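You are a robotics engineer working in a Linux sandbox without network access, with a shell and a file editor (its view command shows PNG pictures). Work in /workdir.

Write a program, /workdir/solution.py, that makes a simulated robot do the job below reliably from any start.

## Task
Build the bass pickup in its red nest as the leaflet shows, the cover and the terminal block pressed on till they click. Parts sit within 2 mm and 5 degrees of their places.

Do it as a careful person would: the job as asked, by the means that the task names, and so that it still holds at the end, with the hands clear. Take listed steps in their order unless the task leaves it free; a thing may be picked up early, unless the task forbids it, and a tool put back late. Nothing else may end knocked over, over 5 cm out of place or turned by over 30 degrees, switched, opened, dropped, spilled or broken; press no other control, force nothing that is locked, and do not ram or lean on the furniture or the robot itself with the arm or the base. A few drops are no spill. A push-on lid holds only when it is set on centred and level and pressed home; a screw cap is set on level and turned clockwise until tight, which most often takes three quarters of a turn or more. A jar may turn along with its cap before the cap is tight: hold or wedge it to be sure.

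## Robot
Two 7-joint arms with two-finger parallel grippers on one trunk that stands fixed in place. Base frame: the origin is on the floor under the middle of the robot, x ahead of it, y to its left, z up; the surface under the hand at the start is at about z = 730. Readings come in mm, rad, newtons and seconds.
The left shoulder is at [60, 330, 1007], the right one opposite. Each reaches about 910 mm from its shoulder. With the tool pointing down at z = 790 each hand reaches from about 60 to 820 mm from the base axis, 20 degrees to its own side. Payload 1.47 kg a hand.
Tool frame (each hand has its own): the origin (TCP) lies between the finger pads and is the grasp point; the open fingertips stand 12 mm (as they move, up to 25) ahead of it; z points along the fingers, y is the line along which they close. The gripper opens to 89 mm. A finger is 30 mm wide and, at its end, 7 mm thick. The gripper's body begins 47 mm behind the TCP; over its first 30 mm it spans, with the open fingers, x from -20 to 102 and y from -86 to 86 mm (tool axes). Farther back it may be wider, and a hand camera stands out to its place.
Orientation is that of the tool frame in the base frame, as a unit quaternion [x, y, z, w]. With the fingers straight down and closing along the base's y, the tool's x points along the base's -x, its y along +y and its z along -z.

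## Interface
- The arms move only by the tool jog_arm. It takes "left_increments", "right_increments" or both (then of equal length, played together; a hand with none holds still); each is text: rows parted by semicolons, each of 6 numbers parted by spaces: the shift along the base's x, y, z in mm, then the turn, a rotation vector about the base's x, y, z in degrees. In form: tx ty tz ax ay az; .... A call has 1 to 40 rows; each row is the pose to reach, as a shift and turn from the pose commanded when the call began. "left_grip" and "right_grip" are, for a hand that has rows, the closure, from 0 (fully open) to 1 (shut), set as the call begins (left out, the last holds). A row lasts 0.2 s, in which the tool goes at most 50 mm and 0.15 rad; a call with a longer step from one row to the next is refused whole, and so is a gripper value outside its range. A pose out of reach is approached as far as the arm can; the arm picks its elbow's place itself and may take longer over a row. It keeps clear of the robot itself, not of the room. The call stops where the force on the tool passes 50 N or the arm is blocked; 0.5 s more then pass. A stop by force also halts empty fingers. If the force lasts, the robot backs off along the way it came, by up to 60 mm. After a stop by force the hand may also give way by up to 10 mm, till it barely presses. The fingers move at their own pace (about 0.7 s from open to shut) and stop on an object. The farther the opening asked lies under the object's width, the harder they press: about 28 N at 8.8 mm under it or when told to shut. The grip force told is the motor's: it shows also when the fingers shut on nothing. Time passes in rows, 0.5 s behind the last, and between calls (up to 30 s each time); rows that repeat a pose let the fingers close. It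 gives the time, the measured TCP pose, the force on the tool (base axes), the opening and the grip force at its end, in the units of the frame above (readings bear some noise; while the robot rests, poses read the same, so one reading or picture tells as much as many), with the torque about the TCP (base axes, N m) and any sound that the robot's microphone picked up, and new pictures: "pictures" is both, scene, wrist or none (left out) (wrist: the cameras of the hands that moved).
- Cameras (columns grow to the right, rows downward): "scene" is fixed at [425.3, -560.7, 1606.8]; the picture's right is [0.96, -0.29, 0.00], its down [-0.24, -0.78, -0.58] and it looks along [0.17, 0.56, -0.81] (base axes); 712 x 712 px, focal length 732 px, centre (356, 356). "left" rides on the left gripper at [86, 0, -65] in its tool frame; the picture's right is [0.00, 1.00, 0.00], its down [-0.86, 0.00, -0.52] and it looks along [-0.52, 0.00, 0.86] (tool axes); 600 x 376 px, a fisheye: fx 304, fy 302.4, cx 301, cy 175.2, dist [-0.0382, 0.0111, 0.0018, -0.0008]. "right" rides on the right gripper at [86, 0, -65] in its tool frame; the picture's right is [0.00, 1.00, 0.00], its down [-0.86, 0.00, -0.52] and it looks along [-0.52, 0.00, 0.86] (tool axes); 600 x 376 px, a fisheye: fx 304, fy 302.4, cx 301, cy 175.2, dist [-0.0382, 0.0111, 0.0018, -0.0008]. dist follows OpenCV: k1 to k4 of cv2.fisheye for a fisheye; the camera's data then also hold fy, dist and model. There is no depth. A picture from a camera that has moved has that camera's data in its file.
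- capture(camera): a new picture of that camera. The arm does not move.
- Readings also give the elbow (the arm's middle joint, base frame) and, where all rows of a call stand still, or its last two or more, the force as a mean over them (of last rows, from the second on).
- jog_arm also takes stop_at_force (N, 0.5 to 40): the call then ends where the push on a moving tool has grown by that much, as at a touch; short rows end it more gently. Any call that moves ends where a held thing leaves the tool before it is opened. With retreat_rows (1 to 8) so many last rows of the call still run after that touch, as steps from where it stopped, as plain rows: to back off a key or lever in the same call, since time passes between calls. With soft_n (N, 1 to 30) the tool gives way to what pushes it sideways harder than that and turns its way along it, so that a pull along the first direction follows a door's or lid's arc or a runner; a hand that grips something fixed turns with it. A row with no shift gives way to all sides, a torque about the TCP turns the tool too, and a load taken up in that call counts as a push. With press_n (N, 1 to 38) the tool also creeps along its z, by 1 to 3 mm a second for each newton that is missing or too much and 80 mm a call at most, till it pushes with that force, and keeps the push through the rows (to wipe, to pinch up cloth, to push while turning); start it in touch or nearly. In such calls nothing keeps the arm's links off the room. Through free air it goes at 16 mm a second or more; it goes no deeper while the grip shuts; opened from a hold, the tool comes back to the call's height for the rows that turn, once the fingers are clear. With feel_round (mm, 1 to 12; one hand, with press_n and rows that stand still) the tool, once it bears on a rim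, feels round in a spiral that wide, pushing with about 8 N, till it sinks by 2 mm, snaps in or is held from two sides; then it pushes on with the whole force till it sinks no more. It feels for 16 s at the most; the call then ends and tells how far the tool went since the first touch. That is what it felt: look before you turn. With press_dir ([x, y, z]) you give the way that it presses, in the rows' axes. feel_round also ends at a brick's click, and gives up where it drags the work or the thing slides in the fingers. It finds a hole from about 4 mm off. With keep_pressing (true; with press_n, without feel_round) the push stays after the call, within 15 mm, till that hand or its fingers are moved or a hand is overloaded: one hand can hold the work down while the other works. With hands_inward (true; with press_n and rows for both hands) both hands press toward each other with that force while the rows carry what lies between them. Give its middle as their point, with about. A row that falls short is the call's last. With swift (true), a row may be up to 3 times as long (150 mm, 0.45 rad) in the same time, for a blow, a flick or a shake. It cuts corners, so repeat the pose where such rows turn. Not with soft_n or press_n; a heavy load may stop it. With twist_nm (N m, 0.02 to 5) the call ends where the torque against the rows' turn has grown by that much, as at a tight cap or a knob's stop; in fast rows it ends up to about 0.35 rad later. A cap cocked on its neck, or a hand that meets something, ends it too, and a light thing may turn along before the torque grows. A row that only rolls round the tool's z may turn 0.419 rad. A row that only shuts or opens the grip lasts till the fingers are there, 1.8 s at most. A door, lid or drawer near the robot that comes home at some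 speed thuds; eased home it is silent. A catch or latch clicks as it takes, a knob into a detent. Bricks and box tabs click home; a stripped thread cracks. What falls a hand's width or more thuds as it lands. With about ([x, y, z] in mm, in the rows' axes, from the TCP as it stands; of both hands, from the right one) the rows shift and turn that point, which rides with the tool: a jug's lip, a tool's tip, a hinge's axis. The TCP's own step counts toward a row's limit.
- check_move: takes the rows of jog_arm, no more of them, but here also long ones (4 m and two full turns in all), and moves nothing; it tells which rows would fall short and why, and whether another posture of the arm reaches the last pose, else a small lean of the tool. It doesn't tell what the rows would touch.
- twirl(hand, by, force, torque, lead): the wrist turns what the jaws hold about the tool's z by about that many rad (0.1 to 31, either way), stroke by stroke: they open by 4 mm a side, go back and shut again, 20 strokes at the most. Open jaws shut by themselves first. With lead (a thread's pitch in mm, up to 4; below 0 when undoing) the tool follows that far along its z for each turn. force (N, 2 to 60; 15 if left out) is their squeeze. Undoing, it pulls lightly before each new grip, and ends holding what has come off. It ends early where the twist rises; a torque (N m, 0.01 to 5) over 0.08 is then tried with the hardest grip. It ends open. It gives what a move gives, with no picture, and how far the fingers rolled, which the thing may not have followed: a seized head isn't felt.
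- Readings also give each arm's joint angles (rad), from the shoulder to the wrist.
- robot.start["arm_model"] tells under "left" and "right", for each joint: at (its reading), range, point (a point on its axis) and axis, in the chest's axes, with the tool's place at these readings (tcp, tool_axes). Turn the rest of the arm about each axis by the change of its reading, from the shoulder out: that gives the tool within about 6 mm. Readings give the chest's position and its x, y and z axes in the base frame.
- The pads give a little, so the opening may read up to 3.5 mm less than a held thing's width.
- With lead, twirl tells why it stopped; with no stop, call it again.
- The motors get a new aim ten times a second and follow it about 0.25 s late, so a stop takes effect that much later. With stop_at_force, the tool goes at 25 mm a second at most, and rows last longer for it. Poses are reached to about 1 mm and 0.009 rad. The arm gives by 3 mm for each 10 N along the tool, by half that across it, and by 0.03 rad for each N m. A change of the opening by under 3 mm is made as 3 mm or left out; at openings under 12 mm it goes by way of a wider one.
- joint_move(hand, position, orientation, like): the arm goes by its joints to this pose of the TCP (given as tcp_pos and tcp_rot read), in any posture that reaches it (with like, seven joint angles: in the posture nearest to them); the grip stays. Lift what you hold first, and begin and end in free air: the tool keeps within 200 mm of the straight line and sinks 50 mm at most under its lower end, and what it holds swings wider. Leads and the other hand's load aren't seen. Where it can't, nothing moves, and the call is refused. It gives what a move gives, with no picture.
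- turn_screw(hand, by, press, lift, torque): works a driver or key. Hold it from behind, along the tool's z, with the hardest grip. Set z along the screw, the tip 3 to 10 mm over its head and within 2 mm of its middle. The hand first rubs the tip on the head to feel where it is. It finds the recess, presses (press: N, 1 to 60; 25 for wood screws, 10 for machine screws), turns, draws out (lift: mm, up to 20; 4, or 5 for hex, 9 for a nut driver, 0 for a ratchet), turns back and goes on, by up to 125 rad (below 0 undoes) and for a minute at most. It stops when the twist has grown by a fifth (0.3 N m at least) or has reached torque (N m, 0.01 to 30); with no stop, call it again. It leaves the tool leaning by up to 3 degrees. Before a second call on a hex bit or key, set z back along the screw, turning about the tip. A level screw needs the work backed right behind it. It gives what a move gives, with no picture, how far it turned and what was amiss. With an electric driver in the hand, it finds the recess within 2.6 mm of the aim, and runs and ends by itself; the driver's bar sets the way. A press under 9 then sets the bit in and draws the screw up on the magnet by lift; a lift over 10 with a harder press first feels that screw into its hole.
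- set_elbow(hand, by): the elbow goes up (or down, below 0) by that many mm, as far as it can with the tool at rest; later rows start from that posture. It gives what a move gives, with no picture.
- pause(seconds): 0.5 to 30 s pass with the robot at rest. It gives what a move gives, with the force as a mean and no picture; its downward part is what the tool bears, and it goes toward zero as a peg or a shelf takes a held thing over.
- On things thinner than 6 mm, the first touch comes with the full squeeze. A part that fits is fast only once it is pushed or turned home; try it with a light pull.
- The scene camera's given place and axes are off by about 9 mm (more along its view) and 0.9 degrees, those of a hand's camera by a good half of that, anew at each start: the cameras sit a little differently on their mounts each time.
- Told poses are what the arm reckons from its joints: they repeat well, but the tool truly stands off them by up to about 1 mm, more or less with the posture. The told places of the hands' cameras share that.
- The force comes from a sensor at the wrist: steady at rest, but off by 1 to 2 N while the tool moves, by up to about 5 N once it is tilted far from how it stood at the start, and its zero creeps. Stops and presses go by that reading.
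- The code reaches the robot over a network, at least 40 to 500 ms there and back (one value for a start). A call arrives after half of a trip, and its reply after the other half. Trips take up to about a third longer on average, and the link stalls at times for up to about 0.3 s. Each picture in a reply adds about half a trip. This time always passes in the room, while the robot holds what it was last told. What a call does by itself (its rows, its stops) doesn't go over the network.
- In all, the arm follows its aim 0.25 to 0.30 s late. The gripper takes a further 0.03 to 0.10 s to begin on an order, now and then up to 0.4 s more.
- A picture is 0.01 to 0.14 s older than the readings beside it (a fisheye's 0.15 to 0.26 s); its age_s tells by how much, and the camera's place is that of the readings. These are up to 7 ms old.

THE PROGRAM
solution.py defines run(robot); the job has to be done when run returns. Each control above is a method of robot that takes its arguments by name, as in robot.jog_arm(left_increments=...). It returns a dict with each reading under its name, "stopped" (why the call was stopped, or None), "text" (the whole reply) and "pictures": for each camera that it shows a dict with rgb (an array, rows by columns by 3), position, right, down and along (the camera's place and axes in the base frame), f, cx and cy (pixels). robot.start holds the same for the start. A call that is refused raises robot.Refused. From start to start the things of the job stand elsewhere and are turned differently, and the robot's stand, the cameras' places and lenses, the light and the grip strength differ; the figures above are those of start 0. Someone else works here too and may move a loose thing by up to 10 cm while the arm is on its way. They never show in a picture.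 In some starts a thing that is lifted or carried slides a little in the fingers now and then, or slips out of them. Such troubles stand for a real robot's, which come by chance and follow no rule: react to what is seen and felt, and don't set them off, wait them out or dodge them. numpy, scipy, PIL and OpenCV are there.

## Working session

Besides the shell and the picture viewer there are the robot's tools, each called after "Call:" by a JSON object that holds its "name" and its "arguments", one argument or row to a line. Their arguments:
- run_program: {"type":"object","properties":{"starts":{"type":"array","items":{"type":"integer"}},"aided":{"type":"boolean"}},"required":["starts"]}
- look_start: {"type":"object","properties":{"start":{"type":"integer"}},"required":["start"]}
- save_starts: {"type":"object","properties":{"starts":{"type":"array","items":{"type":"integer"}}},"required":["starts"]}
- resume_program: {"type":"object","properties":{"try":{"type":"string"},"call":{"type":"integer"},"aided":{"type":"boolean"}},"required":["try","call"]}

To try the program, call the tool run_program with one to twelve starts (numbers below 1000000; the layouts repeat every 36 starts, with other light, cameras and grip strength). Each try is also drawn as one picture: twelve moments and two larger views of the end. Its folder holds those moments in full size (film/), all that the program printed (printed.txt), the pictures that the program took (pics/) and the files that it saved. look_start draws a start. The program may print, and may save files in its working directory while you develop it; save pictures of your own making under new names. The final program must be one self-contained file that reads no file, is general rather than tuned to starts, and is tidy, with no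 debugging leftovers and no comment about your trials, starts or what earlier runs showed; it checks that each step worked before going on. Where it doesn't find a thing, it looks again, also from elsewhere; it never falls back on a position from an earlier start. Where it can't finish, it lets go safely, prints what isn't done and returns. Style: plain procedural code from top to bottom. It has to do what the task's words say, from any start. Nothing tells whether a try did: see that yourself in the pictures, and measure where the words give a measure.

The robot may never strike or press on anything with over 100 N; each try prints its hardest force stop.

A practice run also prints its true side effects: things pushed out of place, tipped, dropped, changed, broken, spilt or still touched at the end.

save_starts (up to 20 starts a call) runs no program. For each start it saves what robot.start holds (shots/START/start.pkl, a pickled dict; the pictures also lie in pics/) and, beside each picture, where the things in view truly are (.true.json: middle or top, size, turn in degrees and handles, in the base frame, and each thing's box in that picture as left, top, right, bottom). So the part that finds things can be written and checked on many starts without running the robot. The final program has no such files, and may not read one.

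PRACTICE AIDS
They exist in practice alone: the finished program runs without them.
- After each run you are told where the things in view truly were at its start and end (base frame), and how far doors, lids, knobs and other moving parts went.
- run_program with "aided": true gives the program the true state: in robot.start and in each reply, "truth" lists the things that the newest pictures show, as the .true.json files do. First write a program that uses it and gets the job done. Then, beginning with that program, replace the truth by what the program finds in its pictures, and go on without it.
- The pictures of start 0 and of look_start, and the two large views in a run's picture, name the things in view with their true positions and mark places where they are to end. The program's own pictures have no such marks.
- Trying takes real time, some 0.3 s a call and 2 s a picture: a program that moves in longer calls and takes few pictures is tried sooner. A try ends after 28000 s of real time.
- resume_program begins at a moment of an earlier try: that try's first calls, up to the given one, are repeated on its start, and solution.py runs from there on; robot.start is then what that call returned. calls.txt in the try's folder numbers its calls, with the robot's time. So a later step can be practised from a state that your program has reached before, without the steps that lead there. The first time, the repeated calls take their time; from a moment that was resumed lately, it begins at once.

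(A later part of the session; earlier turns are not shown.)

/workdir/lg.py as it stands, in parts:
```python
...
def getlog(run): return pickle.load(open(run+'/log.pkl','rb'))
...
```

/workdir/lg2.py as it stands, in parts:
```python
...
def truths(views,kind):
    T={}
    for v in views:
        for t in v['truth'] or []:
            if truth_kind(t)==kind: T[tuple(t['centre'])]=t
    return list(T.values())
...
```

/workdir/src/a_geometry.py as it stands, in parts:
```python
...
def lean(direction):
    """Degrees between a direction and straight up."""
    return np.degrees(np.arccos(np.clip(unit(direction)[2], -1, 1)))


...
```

```bash
cd /workdir && cat > t57.py <<'EOF'
exec(open('/workdir/lg2.py').read())
import sys
for d in sorted(sum((glob.glob('/workdir/runs/%s_*'%r) for r in sys.argv[1:]),[])):
    for e in getlog(d):
        if e['fn']=='judge':
            V,k,rough=e['state'][4][:3]; m,P=e['result']; T=truths(V[-1:],k) or truths(V,k)
            t=min(T,key=lambda t:np.linalg.norm(P[:3,3]-t['centre'])) if T else {'centre':[0,0,0],'tilt':-1}
            print(d[-3:],V[-1]['id'],k[:3],'%.2f'%m,P[:3,3].round().astype(int),'err',(P[:3,3]-t['centre']).round(1),'lean %.0f/%d'%(lean(P[:3,2]),t['tilt']))
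EOF
python3 t57.py 021; grep -n "examine spacer.*NONE\|plan spacer" runs/021_start2{30,43}/log.txt | cut -c6-140
```

```text
230 62 spa 1.02 [673  83 767] err [ 0.1  0.  -2.2] lean 26/51
230 70 spa 1.19 [675  83 768] err [ 2.7 -0.4 -1. ] lean 1/48
230 83 spa 0.92 [477 233 742] err [-180.  -132.3   -9.1] lean 31/0
230 87 spa 0.49 [462 235 737] err [-194.8 -129.9  -13.5] lean 22/0
230 89 spa 0.67 [527 256 743] err [-130.5 -109.4   -7.8] lean 0/0
233 60 spa 0.98 [701  83 769] err [ 1.  -0.2  1.2] lean 23/180
233 116 spa 0.96 [667  91 764] err [-0.3  0.6 -0.6] lean 10/180
233 182 mag 1.16 [704  83 769] err [ 0.4  0.4 -1.1] lean 17/16
233 195 mag 0.97 [701  83 768] err [-0.7 -0.2  0.4] lean 21/0
233 203 mag 1.04 [702  83 768] err [ 0.1  0.2 -0.3] lean 21/0
243 63 spa 0.89 [674 -17 771] err [1.8 0.2 2.1] lean 30/50
243 67 spa 0.79 [675 -17 770] err [2.6 0.1 1.2] lean 29/50
243 158 spa 0.83 [673 -23 773] err [ 1.4 -6.1  3.6] lean 28/109
243 163 spa 1.36 [675 -18 773] err [ 2.5 -0.6  3.5] lean 26/109
021_start230/log.txt:48: 164.8 c62 plan spacer 1 NONE at [673.07  83.   766.85 -20.39 -19.63  88.5 ]
021_start230/log.txt:50: 167.8 c63 plan spacer 1 NONE at [672.33  83.26 766.49 -20.46 -19.59  88.79]
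021_start230/log.txt:67: 257.2 c89 plan spacer 1 NONE at [526.5  255.59 743.19   0.     0.    -0.38]
021_start243/log.txt:48: 166.8 c64 examine spacer #64 NONE
021_start243/log.txt:139: 417.6 c155 examine spacer #155 NONE
021_start243/log.txt:143: 436.0 c160 examine spacer #160 NONE
```

```bash
cd /workdir; ls; wc -l src/*; cat mk.sh; cat ed.py
```

```text
base.py
cal10.npy
cs.py
d10.py
dbg.py
dev_fit.py
dev_world.py
dp1.py
drops.py
dv.py
e1.py
e2.py
e3.py
ed.py
ex.py
flips.py
g1.py
g2.py
g3.py
geo.py
lg.py
lg2.py
lib.py
lib_old.py
miss.py
mk.sh
mkstate.py
mont.py
p1.py
p2.py
p3.py
p4.py
p5.py
pics
runs
shots
solution.py
src
src_old1
src_old2
src_old3
src_old4
start0
state.py
summ.py
t1.py
t10.py
t11.py
t12.py
t13.py
t14.py
t15.py
t16.py
t17.py
t18.py
t19.py
t2.py
t20.py
t21.py
t22.py
t23.py
t24.py
t25.py
t26.py
t27.py
t28.py
t29.py
t3.py
t30.py
t31.py
t32.py
t33.py
t34.py
t35.py
t36.py
t37.py
t38.py
t39.py
t4.py
t40.py
t41.py
t42.py
t43.py
t44.py
t45.py
t46.py
t47.py
t48.py
t49.py
t5.py
t50.py
t51.py
t52.py
t53.py
t54.py
t55.py
t56.py
t57.py
t6.py
t7.py
t8.py
t9.py
t_plan.py
t_plan_old.py
tr.py
v
vd.py
x1.py
  209 src/a_geometry.py
  123 src/b_parts.py
  271 src/c_motion.py
  651 src/d_vision.py
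  223 src/e_planning.py
  405 src/f_work.py
 1882 total
#!/bin/bash
# mk.sh [extra files]: build solution.py
cd /workdir; cat src/*.py "$@" > solution.py; python3 -m pyflakes solution.py 2>/dev/null | head; python3 -c "compile(open('solution.py').read(),'s','exec')"; wc -l solution.py
def sub(path, old, new, n=1):
    path='/workdir/src/'+path if '/' not in path else path
    s=open(path).read(); assert s.count(old)>=1, (path, old[:60])
    if n==1: assert s.count(old)==1, (path, old[:60], s.count(old))
    open(path,'w').write(s.replace(old,new))
def swap(path, name, new):
    """replace a whole top-level function"""
    import re
    path='/workdir/src/'+path if '/' not in path else path
    s=open(path).read(); m=re.search(r'^def %s\(.*?(?=^\S|\Z)'%name, s, re.S|re.M)
    m=re.search(r'^def %s\((?:.*\n)(?:(?:[ \t].*|)\n)*'%name, s+'\n', re.M); assert m, name
    tail=s[m.end():]
    open(path,'w').write((s[:m.start()]+(new.strip('\n')+'\n\n\n' if new.strip() else '')+tail).rstrip('\n')+'\n')
```

```bash
cd /workdir; cat src/a_geometry.py src/b_parts.py src/c_motion.py
```

```text
from itertools import product

import cv2
import numpy as np
from scipy import ndimage
from scipy.spatial.transform import Rotation

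X, Y, Z = np.eye(3)


# ---------------------------------------------------------------- frames (4 x 4, mm)

def frame(place=(0, 0, 0), axes=None):
    pose = np.eye(4)
    pose[:3, 3] = place
    if axes is not None:
        pose[:3, :3] = axes
    return pose


def turn(axis, degrees):
    return frame(axes=cv2.Rodrigues(np.asarray(axis, float) * np.radians(degrees))[0])


def shift(x=0.0, y=0.0, z=0.0):
    return frame((x, y, z))


def inverse(pose):
    return frame(-pose[:3, :3].T @ pose[:3, 3], pose[:3, :3].T)


def carry(pose, points):
    return np.asarray(points, float) @ pose[:3, :3].T + pose[:3, 3]


def nudge(six):
    """The frame of a shift (mm) and a rotation vector (degrees)."""
    return frame(six[:3], cv2.Rodrigues(np.radians(np.asarray(six[3:6], float)))[0])


def turn_between(start, goal):
    """Rotation vector (degrees, base axes) that takes one frame's axes to another's."""
    return np.degrees(Rotation.from_matrix(goal[:3, :3] @ start[:3, :3].T).as_rotvec())


def unit(vectors):
    vectors = np.asarray(vectors, float)
    return vectors / (np.linalg.norm(vectors, axis=-1, keepdims=True) + 1e-12)


def heading(direction):
    return np.degrees(np.arctan2(direction[1], direction[0]))


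def lean(direction):
    """Degrees between a direction and straight up."""
    return np.degrees(np.arccos(np.clip(unit(direction)[2], -1, 1)))


# ---------------------------------------------------------------- lenses

def to_pixels(lens, points):
    """Pixels of points given in the camera's own frame."""
    x, y, z = points[..., 0], points[..., 1], points[..., 2]
    if lens["dist"] is None:
        scale = 1 / np.maximum(z, 1e-6)
    else:
        radius = np.hypot(x, y) + 1e-9
        angle = np.arctan2(radius, z)
        square, (k1, k2, k3, k4) = np.minimum(angle, 1.5) ** 2, lens["dist"]
        scale = angle * (1 + square * (k1 + square * (k2 + square * (k3 + square * k4)))) / radius
    return np.stack([lens["cx"] + lens["fx"] * scale * x, lens["cy"] + lens["fy"] * scale * y], -1)


def to_rays(lens, pixels):
    """Unit rays of pixels, in the camera's own frame."""
    pixels = np.asarray(pixels, float)
    x = (pixels[..., 0] - lens["cx"]) / lens["fx"]
    y = (pixels[..., 1] - lens["cy"]) / lens["fy"]
    if lens["dist"] is None:
        return unit(np.stack([x, y, np.ones_like(x)], -1))
    bent = np.hypot(x, y) + 1e-9
    angle = bent
    for _ in range(6):
        angle = bent / np.polyval([*lens["dist"][::-1], 1], angle ** 2)
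    return np.stack([np.sin(angle) * x / bent, np.sin(angle) * y / bent, np.cos(angle)], -1)


def sample(image, pixels):
    """Values of an image at an array of pixels of any shape."""
    flat = np.clip(pixels, -5, 5000).reshape(-1, 2).astype(np.float32)
    count = len(flat)
    flat = np.concatenate([flat, np.zeros((-count % 1024 or 1024, 2), np.float32)]).reshape(-1, 1024, 2)
    values = cv2.remap(image, flat, None, cv2.INTER_LINEAR, borderMode=cv2.BORDER_REPLICATE)
    return values.reshape(-1, *image.shape[2:])[:count].reshape(*pixels.shape[:-1], *image.shape[2:])


# ---------------------------------------------------------------- edge models
# An edge model is an array with one row for each sample: its place, the edge's
# direction, the normals of the two faces that meet there, and, for the flank
# of a rod, the rod's signed radius.

def edge(start, end, face_a, face_b, step=2.0, radius=0.0):
    start, end = np.asarray(start, float), np.asarray(end, float)
    count = max(2, int(np.linalg.norm(end - start) / step + 0.37))
    places = start + (end - start) * ((np.arange(count) + 0.5) / count)[:, None]
    rest = np.r_[unit(end - start), face_a, face_b, radius]
    return np.hstack([places, np.tile(rest, (count, 1))])


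def arc(x, y, z, radius, face=Z, outward=1, span=(0, 360), count=20):
    angles = np.radians(span[0] + (span[1] - span[0]) * (np.arange(count) + 0.5) / count)
    spokes = np.stack([np.cos(angles), np.sin(angles), np.zeros(count)], 1)
    return np.hstack([spokes * radius + (x, y, z), np.cross(Z, spokes), np.tile(face, (count, 1)),
                      spokes * outward, np.zeros((count, 1))])


def rim(x, y, z, length, width, corner=0.0, face=Z, outward=1, step=2.0):
    """The outline of a level rectangle with rounded corners."""
    a, b = length / 2, width / 2
    clip = max(corner, 0.6)
    pieces = []
    for s in (1, -1):
        pieces.append(edge((x - a + clip, y + s * b, z), (x + a - clip, y + s * b, z), face, Y * s * outward, step))
        pieces.append(edge((x + s * a, y - b + clip, z), (x + s * a, y + b - clip, z), face, X * s * outward,
                           min(step, width / 6)))
    if corner > 2.5:
        for k, (sx, sy) in enumerate(((1, 1), (-1, 1), (-1, -1), (1, -1))):
            pieces.append(arc(x + sx * (a - corner), y + sy * (b - corner), z, corner, face, outward,
                              (90 * k, 90 * k + 90), 8 if corner > 7 else 3))
    return np.vstack(pieces)


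def rod(x, y, low, high, radius, step=1.5):
    return np.vstack([edge((x, y, low), (x, y, high), Z, -Z, step, s * radius) for s in (1, -1)])


def cuboid(x, y, low, high, length, width, step=2.0):
    posts = [edge((x + sx * length / 2, y + sy * width / 2, low + 0.5),
                  (x + sx * length / 2, y + sy * width / 2, high - 0.5), X * sx, Y * sy, step)
             for sx in (1, -1) for sy in (1, -1)]
    return np.vstack([rim(x, y, high, length, width, step=step),
                      rim(x, y, low, length, width, face=-Z, step=step), *posts])


def cube_faces():
    """The outlines of the six faces of a cube that spans -1 to 1, as rows of points."""
    run, ones = np.linspace(-1, 1, 8), np.ones(8)
    square = np.stack([np.r_[run, ones, -run, -ones], np.r_[-ones, run, ones, -run], np.ones(32)], 1)
    return np.array([np.roll(square * side, axis, 1) for side in (1, -1) for axis in range(3)])


CUBE_FACES = cube_faces()


def box(x, y, low, high, length, width):
    """A solid block, as its frame and half sizes."""
    return shift(x, y, (low + high) / 2), np.array([length, width, high - low]) / 2


def moved(pose, boxes, grow=0.0):
    return [(pose @ centre, half + grow) for centre, half in boxes]


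def hidden(eye, points, boxes):
    """Which points have one of the boxes between them and the eye."""
    result = np.zeros(len(points), bool)
    for centre, half in boxes:
        back = inverse(centre)
        origin = carry(back, eye)
        way = carry(back, points) - origin
        way[np.abs(way) < 1e-9] = 1e-9
        near, far = (-half - origin) / way, (half - origin) / way
        enter, leave = np.minimum(near, far).max(1), np.maximum(near, far).min(1)
        result |= (enter < leave) & (enter < 1) & (leave > 0)
    return result


def gap_to(points, boxes):
    """Distance of each point from the nearest box, negative inside it."""
    result = np.full(len(points), 1e3)
    for centre, half in boxes:
        over = np.abs(carry(inverse(centre), points)) - half
        result = np.minimum(result, np.linalg.norm(np.maximum(over, 0), axis=1) + np.minimum(over.max(1), 0))
    return result


def lift_needed(tools, boxes, around):
    """For each tool frame, how far it must rise before its boxes clear the boxes around (below 0: room to spare)."""
    placed = tools[:, None] @ np.array([centre for centre, _ in boxes])
    halves = np.array([half for _, half in boxes])
    stands, sizes = np.array([centre for centre, _ in around]), np.array([half for _, half in around])
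    extents = (np.abs(placed[..., :3, :3]) @ halves[..., None])[..., 0]
    spans = (np.abs(stands[:, :3, :3]) @ sizes[..., None])[..., 0]
    apart = placed[:, :, None, :3, 3] - stands[:, :3, 3]
    apart[..., :2] = np.abs(apart[..., :2])
    n, b, m = np.nonzero((apart < extents[:, :, None] + spans + (0, 0, 20)).all(-1))
    own, other = placed[n, b, :3, :3], stands[m, :3, :3]
    a, c = own.transpose(0, 2, 1), other.transpose(0, 2, 1)
    axes = np.concatenate([a, c, np.cross(a[:, :, None], c[:, None]).reshape(-1, 9, 3)], 1)
    touch = np.abs(axes @ own) @ halves[b, :, None] + np.abs(axes @ other) @ sizes[m, :, None] + 1e-4
    offset = axes @ (placed[n, b, :3, 3] - stands[m, :3, 3])[..., None]
    rate = np.where(np.abs(axes[..., 2:]) < 1e-9, 1e-9, axes[..., 2:])
    first, second = ((-touch - offset) / rate)[..., 0], ((touch - offset) / rate)[..., 0]
    low, high = np.minimum(first, second).max(1), np.maximum(first, second).min(1)
    result = np.full(len(tools), -20.0)
    np.maximum.at(result, n[low < high], high[low < high])
    return result


# ---------------------------------------------------------------- the parts
# A part's frame lies in the middle of its body, with z up as the part sits in the
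# pickup. The jaws take it across y. The nest's frame lies on its top, amid its guides,
# with x toward the header's end.

SIZE = {"baseplate": (126.4, 54, 5), "spacer": (62, 6, 6), "magnet": (62, 12, 6),
        "cream": (95, 22, 13), "black": (95, 22, 13), "pole": (9, 9, 22),
        "cover": (101.5, 52.2, 19.4), "block": (12, 22, 15), "pair of pins": (3, 26.4, 15)}
MIDDLE, ROW, PITCH, PIN, SIDE_POCKET, HEADER = -10.0, 11.7, 19.05, 42.7, 20.2, 54.5
HOLES = [(k - 1.5) * PITCH for k in range(4)]
NEST_HEIGHT, MAT_HEIGHT, REST_HEIGHT, GUIDE_HEIGHT = 22.0, 10.0, 8.0, 2.0

# The leaflet's steps: each part's name and its seat (the baseplate's on the nest, the others' on the baseplate).
SEATS = {"baseplate": shift(0, 0, 2.5),
         "spacer 1": shift(MIDDLE, SIDE_POCKET, 3.2), "spacer 2": shift(MIDDLE, -SIDE_POCKET, 3.2),
         "magnet": shift(MIDDLE, 0, 3.2),
         "cream bobbin": shift(MIDDLE, ROW, 13), "black bobbin": shift(MIDDLE, -ROW, 13),
         **{f"pole {k + 1}": shift(MIDDLE + HOLES[k % 4], ROW if k < 4 else -ROW, 13.5) for k in range(8)},
         "cover": shift(MIDDLE, 0, 12.2), "block": shift(HEADER, 0, 10)}

# How far above its seat a part first meets what guides it, and from how high it may slide home alone.
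ENTRY = {"baseplate": 2.5, "spacer": 2.5, "magnet": 2.5, "cream": 11.5, "black": 11.5,
         "pole": 16.5, "cover": 16.5, "block": 7.0}
SLIDE = {"baseplate": 0.5, "spacer": 0.6, "magnet": 0.6, "cream": 6.5, "black": 6.5,
         "pole": 10.0, "cover": 0.0, "block": 0.0}
# How far above its seat a part may stop and yet surely be in its guides; the flat ones are always felt in.
SURELY_IN = {"cream": 3.0, "black": 3.0, "pole": 3.5, "cover": 3.0, "block": 1.5}
FEEL_FORCE = {"cover": 10, "block": 22}
BARS, CLICKING = ("spacer", "magnet"), ("cover", "block")


def kind_of(name):
    return name.split()[0]


def edges_of_nest():
    guides = [rim(s * 67, 0, 1.8, 6, 40) for s in (1, -1)]
    guides += [rim(s * 55.7, t * 30.8, 1.8, 13.5, 6) for s in (1, -1) for t in (1, -1)]
    return np.vstack([rim(-2, 0, -1.9, 176, 90, 6, step=3), *guides])


def edges_of_baseplate():
    length, width, _ = SIZE["baseplate"]
    pieces = [rim(0, 0, 2.5, length, width, 3), rim(0, 0, -2.5, length, width, 3, face=-Z),
              cuboid(HEADER, 0, 2.5, 9.5, 5, 15, 1.2), rim(MIDDLE, 0, 2.5, 63.2, 13.1, outward=-1, step=3)]
    for s in (1, -1):
        pieces.append(rim(MIDDLE, s * SIDE_POCKET, 2.5, 63.2, 7, outward=-1, step=3))
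        pieces += [rod(MIDDLE + t * PIN, s * ROW, 3.5, 14.5, 1.5) for t in (1, -1)]
    return np.vstack(pieces)


def edges_of_bobbin():
    return np.vstack([rim(0, 0, 6.5, 95, 22, 9), rim(0, 0, -6.5, 95, 22, 9, face=-Z),
                      *[arc(x, 0, 6.5, 5, outward=-1) for x in HOLES],
                      *[arc(s * PIN, 0, 6.5, 2, outward=-1, count=8) for s in (1, -1)]])


def edges_of_cover():
    length, width, height = SIZE["cover"]
    return np.vstack([rim(0, 0, height / 2, length, width, 3), rim(0, 0, -height / 2, length, width, 3, face=-Z),
                      *[arc(x, s * ROW, height / 2, 5.5, outward=-1, count=16) for x in HOLES for s in (1, -1)]])


def edges_of_pole():
    return np.vstack([arc(0, 0, 11, 4, count=24), arc(0, 0, -11, 4, face=-Z, count=24), rod(0, 0, -9.5, 9.5, 4.5)])


EDGES = {"nest": edges_of_nest(), "baseplate": edges_of_baseplate(),
         "spacer": cuboid(0, 0, -3, 3, 62, 6), "magnet": cuboid(0, 0, -3, 3, 62, 12),
         "cream": edges_of_bobbin(), "black": edges_of_bobbin(), "pole": edges_of_pole(),
         "cover": edges_of_cover(), "block": cuboid(0, 0, -7.5, 7.5, 12, 22, 1.2)}

OUTLINES = {kind: np.vstack([rim(0, 0, s * height / 2, length, width, corner, face=s * Z) for s in (1, -1)])
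            for kind, corner in (("baseplate", 3), ("cream", 9), ("black", 9), ("cover", 3))
            for length, width, height in [SIZE[kind]]}
OUTLINES.update({kind: EDGES[kind] for kind in ("spacer", "magnet", "pole", "block")})
OUTLINES["disc"] = arc(0, 0, 11, 4.2, count=32)
OUTLINES["disc"][:, 9:12] -= 1.5 * Z

SOLIDS = {kind: [(frame(), np.array(size) / 2)] for kind, size in SIZE.items()}
SOLIDS["baseplate"] += [box(HEADER, 0, 2.5, 9.5, 5, 15)]
SOLIDS["baseplate"] += [box(MIDDLE + t * PIN, s * ROW, 2.5, 17.5, 3, 3) for s in (1, -1) for t in (1, -1)]
SOLIDS["nest"] = [box(-2, 0, -NEST_HEIGHT, 0, 176, 90), *[box(s * 67, 0, 0, GUIDE_HEIGHT, 6, 40) for s in (1, -1)],
                  *[box(s * 55.7, t * 30.8, 0, GUIDE_HEIGHT, 13.5, 6) for s in (1, -1) for t in (1, -1)]]


def spins_of(kind):
    """The turns about its own z that leave a part looking the same."""
    step = {"baseplate": 360, "pole": 15}.get(kind, 180)
    return np.array([turn(Z, angle) for angle in range(0, 360, step)])


def is_slim(kind):
    return SIZE[kind][0] > 4 * SIZE[kind][1]


def on_side(pose):
    return abs(pose[2, 1]) > 0.85


def roll_of(pose):
    """How many degrees a part is rolled about its y, away from upright, to the nearest quarter turn."""
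    return 0 if on_side(pose) else int(90 * round(np.degrees(np.arctan2(-pose[2, 0], pose[2, 2])) / 90)) % 360


def lying(pose):
    """The quarter turns by which a part lies away from upright."""
    return turn(X, 90 * np.sign(pose[2, 1])) if on_side(pose) else turn(Y, roll_of(pose))


def resting(kind, pose):
    """A frame amid a part with z up as it lies, and the part's sizes along that frame's axes."""
    return pose @ inverse(lying(pose)), np.abs(lying(pose)[:3, :3]) @ SIZE[kind]


def corners_of(kind):
    return np.array(list(product((-0.5, 0.5), repeat=3))) * SIZE[kind]


def half_height(kind, pose):
    return np.abs(pose[2, :3]) @ SIZE[kind] / 2


# ---------------------------------------------------------------- what is known

HANDS = ("right", "left")
SIDE = {"left": 1, "right": -1}
DOWN = turn(Y, 180)
MOUNT = frame((86.2, 0, -65), np.array([[0, 1, 0], [-0.8563, 0, -0.5165], [-0.5165, 0, 0.8563]]).T)
ELBOW_OUT = [-1.0, 1.5, 2.0, 1.96, -1.3, 1.95, -2.1]
FULL_OPEN = 89.0
ELBOW_ROOM = 695.0    # how far to the side of the nest an elbow may go, for the room's wall

session = {}    # the robot, and the hand that is at work
arms = {}       # for each hand: its last readings and its camera's calibration
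bench = {}      # the nest, the mat and the fixed things around them
loose = {}      # for each kind, the poses of the parts that lie about
fitted = {}     # for each part that is in, its pose on the baseplate (the baseplate's on the nest)


def pose_in_nest(name):
    on_nest = bench["nest"] @ fitted["baseplate"]
    return on_nest if name == "baseplate" else on_nest @ fitted[name]


def assembly(berths={}):
    """Boxes for the nest and all that is in it, some kinds with a berth around them."""
    boxes = moved(bench["nest"], SOLIDS["nest"])
    for name in fitted:
        boxes += moved(pose_in_nest(name), SOLIDS[kind_of(name)], berths.get(kind_of(name), 0) * (X + Y))
    return boxes


def others(kind, but):
    """The poses of the loose parts of a kind, except for one that lies at that pose."""
    return [pose for pose in loose[kind] if but is None or not np.allclose(pose[:3, 3], but[:3, 3])]


def obstacles(but=None):
    """Boxes for all that a hand could hit, except the loose part at that pose."""
    if "racks" not in bench:
        return [box(650, 0, 600, 800, 900, 1400)]
    boxes = bench["floors"] + bench["leaflet"] + bench["racks"] + assembly({"pole": 0.7, "cover": 3.5})
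    for kind in loose:
        boxes += [solid for pose in others(kind, but) for solid in moved(pose, SOLIDS[kind], (2.5, 2.5, 1.0))]
    return boxes


# ---------------------------------------------------------------- the arms

def fingertip(width):
    """How far the fingertips stand ahead of the TCP at an opening."""
    return np.sqrt(55 ** 2 - (width / 2 - 9) ** 2) - 29.6


def hand_boxes(narrow, wide):
    """Boxes, in the tool's frame, for all that the hand fills between two openings."""
    tip = fingertip(np.clip(18, narrow, wide))
    boxes = [box(0, 0, -47, tip - 40, 40, wide + 72), box(0, 0, -77, -47, 42, 172), box(82, 0, -110, -47, 44, 50),
             box(0, 0, -140, -77, 90, 130), box(0, 0, -200, -140, 160, 160), box(0, 0, -320, -200, 220, 220)]
    inner = narrow / 2 + 0.3
    for outer, back, front in ((wide / 2 + 7.6, tip - 16.5, tip), (wide / 2 + 12.6, tip - 40, tip - 16)):
        boxes += [box(0, s * (inner + outer) / 2, back, front, 30, outer - inner) for s in (1, -1)]
    return boxes


def to_shoulder(hand, tools):
    """From the wrist to the shoulder, for one tool frame or a stack of them."""
    return np.array([60, 330 * SIDE[hand], 1007]) - (tools[..., :3, 3] - 246.8 * tools[..., :3, 2])


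def to_elbow(hand, tools, outward):
    """From the wrist to the elbow, when that share of the arm's bend points out to the side."""
    way = to_shoulder(hand, tools)
    bend = np.sqrt(np.maximum(361 ** 2 - np.sum(way ** 2, -1, keepdims=True) / 4, 0))
    return 0.55 * way + outward * bend * SIDE[hand] * unit(np.cross(way, Z))


def elbow_room(hand, tools):
    """How much farther out the elbow could go."""
    out = 330 + SIDE[hand] * (to_elbow(hand, tools, 0.92) - to_shoulder(hand, tools))[..., 1]
    return ELBOW_ROOM + (SIDE[hand] * bench["nest"][1, 3] if "nest" in bench else -145) - out


def wrist_angle(hand, tools):
    """The angle (degrees) that the last joint would take, with the elbow held out to the side."""
    elbow = to_elbow(hand, tools, 0.8)
    seen = np.arctan2(np.sum(elbow * tools[..., :3, 1], -1), np.sum(elbow * tools[..., :3, 0], -1))
    return (SIDE[hand] * np.degrees(seen) + 10.6) % 360 - 180


def strain(hand, tools):
    """How awkward tool frames are for an arm: zero at ease, infinite out of reach."""
    way = to_shoulder(hand, tools)
    span = np.linalg.norm(way, axis=-1)
    along = np.sum(way * tools[..., :3, 2], -1)
    stretch = np.hypot(along, np.sqrt(span ** 2 - along ** 2) - 76)
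    wrist, room = np.abs(wrist_angle(hand, tools)), elbow_room(hand, tools)
    cost = sum(np.maximum(excess, 0) ** 2 for excess in (
        (stretch - 615) / 20, (wrist - 130) / 15, (along / span - 0.3) / 0.2, (380 - span) / 40, (20 - room) / 12))
    beyond = (stretch > 641) | (wrist > 158) | (along > 0.65 * span) | (span < 300) | (room < 0)
    return np.where(beyond | (tools[..., 2, 2] > -0.53), np.inf, cost)


def note(reply):
    """Take over a reply's readings, and return a view for each hand camera's picture in it."""
    views = {}
    session["clicks"] += any(word in str(reply.get("heard")) for word in ("click", "snap"))
    for hand, arm in arms.items():
        arm.update(told=frame(reply[hand + "_tcp_pos"], Rotation.from_quat(reply[hand + "_tcp_rot"]).as_matrix()),
                   width=reply[hand + "_width"], squeeze=reply[hand + "_gripper_force"],
                   wrist=np.degrees(reply[hand + "_joint angles"][6]))
        picture = reply["pictures"].get(hand)
        if picture:
            views[hand] = {"hand": hand, "told": arm["told"], "width": arm["width"], "rgb": picture["rgb"],
                           "light": (picture["rgb"].astype(np.float32) / 255) ** 2.2,
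                           "fx": picture["f"], "fy": picture["fy"], "cx": picture["cx"], "cy": picture["cy"],
                           "dist": list(picture["dist"])}
    return views


def tool(hand):
    return frame(arms[hand]["offset"]) @ arms[hand]["told"]


def aim(hand):
    """The pose that a hand was last told to take. The tool stands within a millimetre of it."""
    return frame(arms[hand]["offset"]) @ arms[hand]["aim"]


def settle(hand, sent=None):
    """Keep track of a hand's aim: the pose that it was sent to, drawn toward the readings."""
    arm = arms[hand]
    arm["aim"] = arm["told"]
    if sent is not None:
        way, swing = (sent - tool(hand))[:3, 3], turn_between(tool(hand), sent)
        if np.linalg.norm(way) < 2 and np.linalg.norm(swing) < 1.5:
            arm["aim"] = frame(arm["told"][:3, 3] + 0.75 * way, (turn(swing, 0.75) @ arm["told"])[:3, :3])


def raised(pose, height, up=Z):
    return frame(height * up) @ pose


def between(start, goal, step=45.0):
    """Frames on the straight, shortest way to a goal, each within one row of the last."""
    way, swing = goal[:3, 3] - start[:3, 3], turn_between(start, goal)
    count = max(1, int(np.ceil(max(np.linalg.norm(way) / step, np.linalg.norm(swing) / 8))))
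    return [frame(start[:3, 3] + way * k / count, (turn(swing, k / count) @ start)[:3, :3])
            for k in range(1, count + 1)]


def rows_text(start, frames):
    rows = [np.r_[pose[:3, 3] - start[:3, 3], turn_between(start, pose)] for pose in frames]
    return "; ".join(" ".join(f"{value:.3f}" for value in row) for row in rows)


def jog(hand, frames, opening=None, look=False, **options):
    """Move a hand through frames. Returns the reply, with the view under "view" if one was asked for."""
    frames = list(frames) + [frames[-1]] * (2 if look else 0)
    if opening is not None:
        options[hand + "_grip"] = float(np.clip(1 - opening / FULL_OPEN, 0, 1))
    while True:
        rows, frames = frames[:40], frames[40:]
        options[hand + "_increments"] = rows_text(aim(hand), rows)
        reply = session["robot"].jog_arm(pictures="wrist" if look and not frames else "none", **options)
        reply["view"] = note(reply).get(hand)
        settle(hand, None if reply["stopped"] or "press_n" in options else rows[-1])
        if not frames or reply["stopped"]:
            return reply
        frames = between(aim(hand), frames[0], 48)[:-1] + frames


def route(hand, start, goal, wrist):
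    """Frames from start to goal, with the hand turning the way round that its wrist allows."""
    swing = np.cross(start[:3, 2], goal[:3, 2])
    swing = unit(swing) * np.degrees(np.arctan2(np.linalg.norm(swing), start[:3, 2] @ goal[:3, 2]))
    twist = heading((turn(swing, 1) @ start)[:3, :3].T @ goal[:3, 0])
    twist += 360 * round((SIDE[hand] * (wrist - wrist_angle(hand, goal)) - twist) / 360)
    way = goal[:3, 3] - start[:3, 3]
    count = int(max(np.linalg.norm(way) / 40, (abs(twist) + np.linalg.norm(swing)) / 7.9)) + 1
    return np.array([frame(start[:3, 3] + way * part, (turn(swing, part) @ start @ turn(Z, twist * part))[:3, :3])
                     for part in np.arange(count + 1) / count])


def safe_route(hand, goal, boxes):
    """A route that rises over all in its way, and swerves toward the robot round what is too tall."""
    start = aim(hand)
    straight = route(hand, start, goal, arms[hand]["wrist"])
    boxes, around = moved(frame(), boxes, 5.0), obstacles()
    choices = []
    for swerve in (0, 40, 80, 130):
        path = straight.copy()
        path[:, 0, 3] -= swerve * np.sin(np.linspace(0, np.pi, len(path))) ** 0.5
        needed = path[:, 2, 3] + lift_needed(path, boxes, around) + 6
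        needed = ndimage.maximum_filter1d(np.maximum(needed, path[:, 2, 3]), 3, mode="nearest")
        path[:, 2, 3] = np.minimum(np.maximum.accumulate(needed), np.maximum.accumulate(needed[::-1])[::-1])
        excess = path[:, 2, 3].max() - straight[:, 2, 3].max()
        choices.append((max(excess - 60, 0) + 0.1 * swerve + 20 * np.isinf(strain(hand, path)).sum(), path))
        if choices[-1][0] <= 0.1 * swerve:
            break
    path = min(choices, key=lambda choice: choice[0])[1]
    frames = between(start, path[0], 15) + [path[0]] if path[0][2, 3] > start[2, 3] + 0.5 else []
    for here, there in zip(path[:-1], path[1:]):
        frames += between(here, there)
    return frames + (between(path[-1], goal, 20) if path[-1][2, 3] > goal[2, 3] + 0.01 else [])


def travel(hand, goal, opening=None, load=(), look=False):
    """Bring a hand to a goal through free air, after the other hand has made room. It stops if its load falls."""
    other = session.get("hand")
    session["hand"] = hand
    if other not in (None, hand):
        park(other)
    width = arms[hand]["width"]
    boxes = hand_boxes(*sorted((width, width if opening is None else opening))) + list(load)
    for _ in range(3):
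        reply = jog(hand, safe_route(hand, goal, boxes), opening, look)
        if not reply["stopped"] or (load and arms[hand]["width"] < width - 2.5):
            return reply
        jog(hand, between(aim(hand), frame((-15, 0, 35)) @ aim(hand), 10))
    raise RuntimeError(reply["stopped"])


def park(hand):
    """Take an empty hand out to its own side, turning it only as far as needed."""
    goals = np.array([shift(x, y * SIDE[hand], 950) @ turn(Z, yaw) @ DOWN
                      for x, y, yaw in product((420, 490, 560), (470, 420, 370, 320), range(0, 360, 15))])
    turning = np.abs(wrist_angle(hand, goals) - arms[hand]["wrist"])
    goal = goals[np.argmin(strain(hand, goals) + turning / 40 + goals[:, 0, 3] / 150 - np.abs(goals[:, 1, 3]) / 50)]
    width = arms[hand]["width"]
    jog(hand, safe_route(hand, goal, hand_boxes(width, width)))


def viewpoint(hands, point, distance, sights=(Z,), yaw=None):
    """The hand and the tool frame that best see a point from one of these directions, and from about that yaw."""
    choices = []
    for hand in hands:
        across = unit(np.cross(Z, to_shoulder(hand, frame(point))))
        for tilt, angle, aside in product((0, 10, 20, 30, 40), range(0, 360, 15), (0, -22, 22)):
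            pose = turn(across, tilt) @ turn(Z, angle) @ DOWN
            aim = pose @ MOUNT @ turn(X, 4) @ turn(Y, aside) @ shift(z=distance)
            pose[:3, 3] = point - aim[:3, 3]
            off = np.degrees(np.arccos(np.clip(np.max(unit(sights) @ -aim[:3, 2]), -1, 1)))
            away = (np.linalg.norm(turn_between(tool(hand), pose)) / 150 if yaw is None
                    else abs((angle - yaw + 180) % 360 - 180) / 20)
            choices.append((strain(hand, pose) + tilt / 10 + abs(aside) / 12 + (off / 22) ** 2 + away
                            + (0 if hand == session.get("hand") else 1), hand, pose))
    clear = lift_needed(np.array([pose for _, _, pose in choices]), hand_boxes(12, FULL_OPEN), obstacles()) < -12
    cost, hand, pose = min(((cost if ok else np.inf, hand, pose) for (cost, hand, pose), ok in zip(choices, clear)),
                           key=lambda choice: choice[0])
    return (hand, pose) if np.isfinite(cost) else (None, None)


def get_ready(robot):
    """Take the first readings and swing both elbows out, which lets each hand cross the middle."""
    for known in (session, arms, bench, loose, fitted):
        known.clear()
    session.update(robot=robot, failed=[], askew=[], clicks=0)
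    for hand in HANDS:
        arms[hand] = {"offset": np.zeros(3), "mount": MOUNT}
    note(robot.start)
    for hand, place in (("right", [480, -370, 980]), ("left", [540, 200, 980])):
        note(robot.joint_move(hand=hand, position=place, orientation=[0, 1, 0, 0], like=ELBOW_OUT))
        settle(hand)


def survey_pose(hand, x, y, z):
    """The tool frame that has a hand's camera look down on the bench from that place."""
    pose = turn(Z, 90 * SIDE[hand]) @ turn(Y, 15) @ DOWN
    pose[:3, 3] = np.array([x, y, z]) - (pose @ MOUNT)[:3, 3]
    return pose
```

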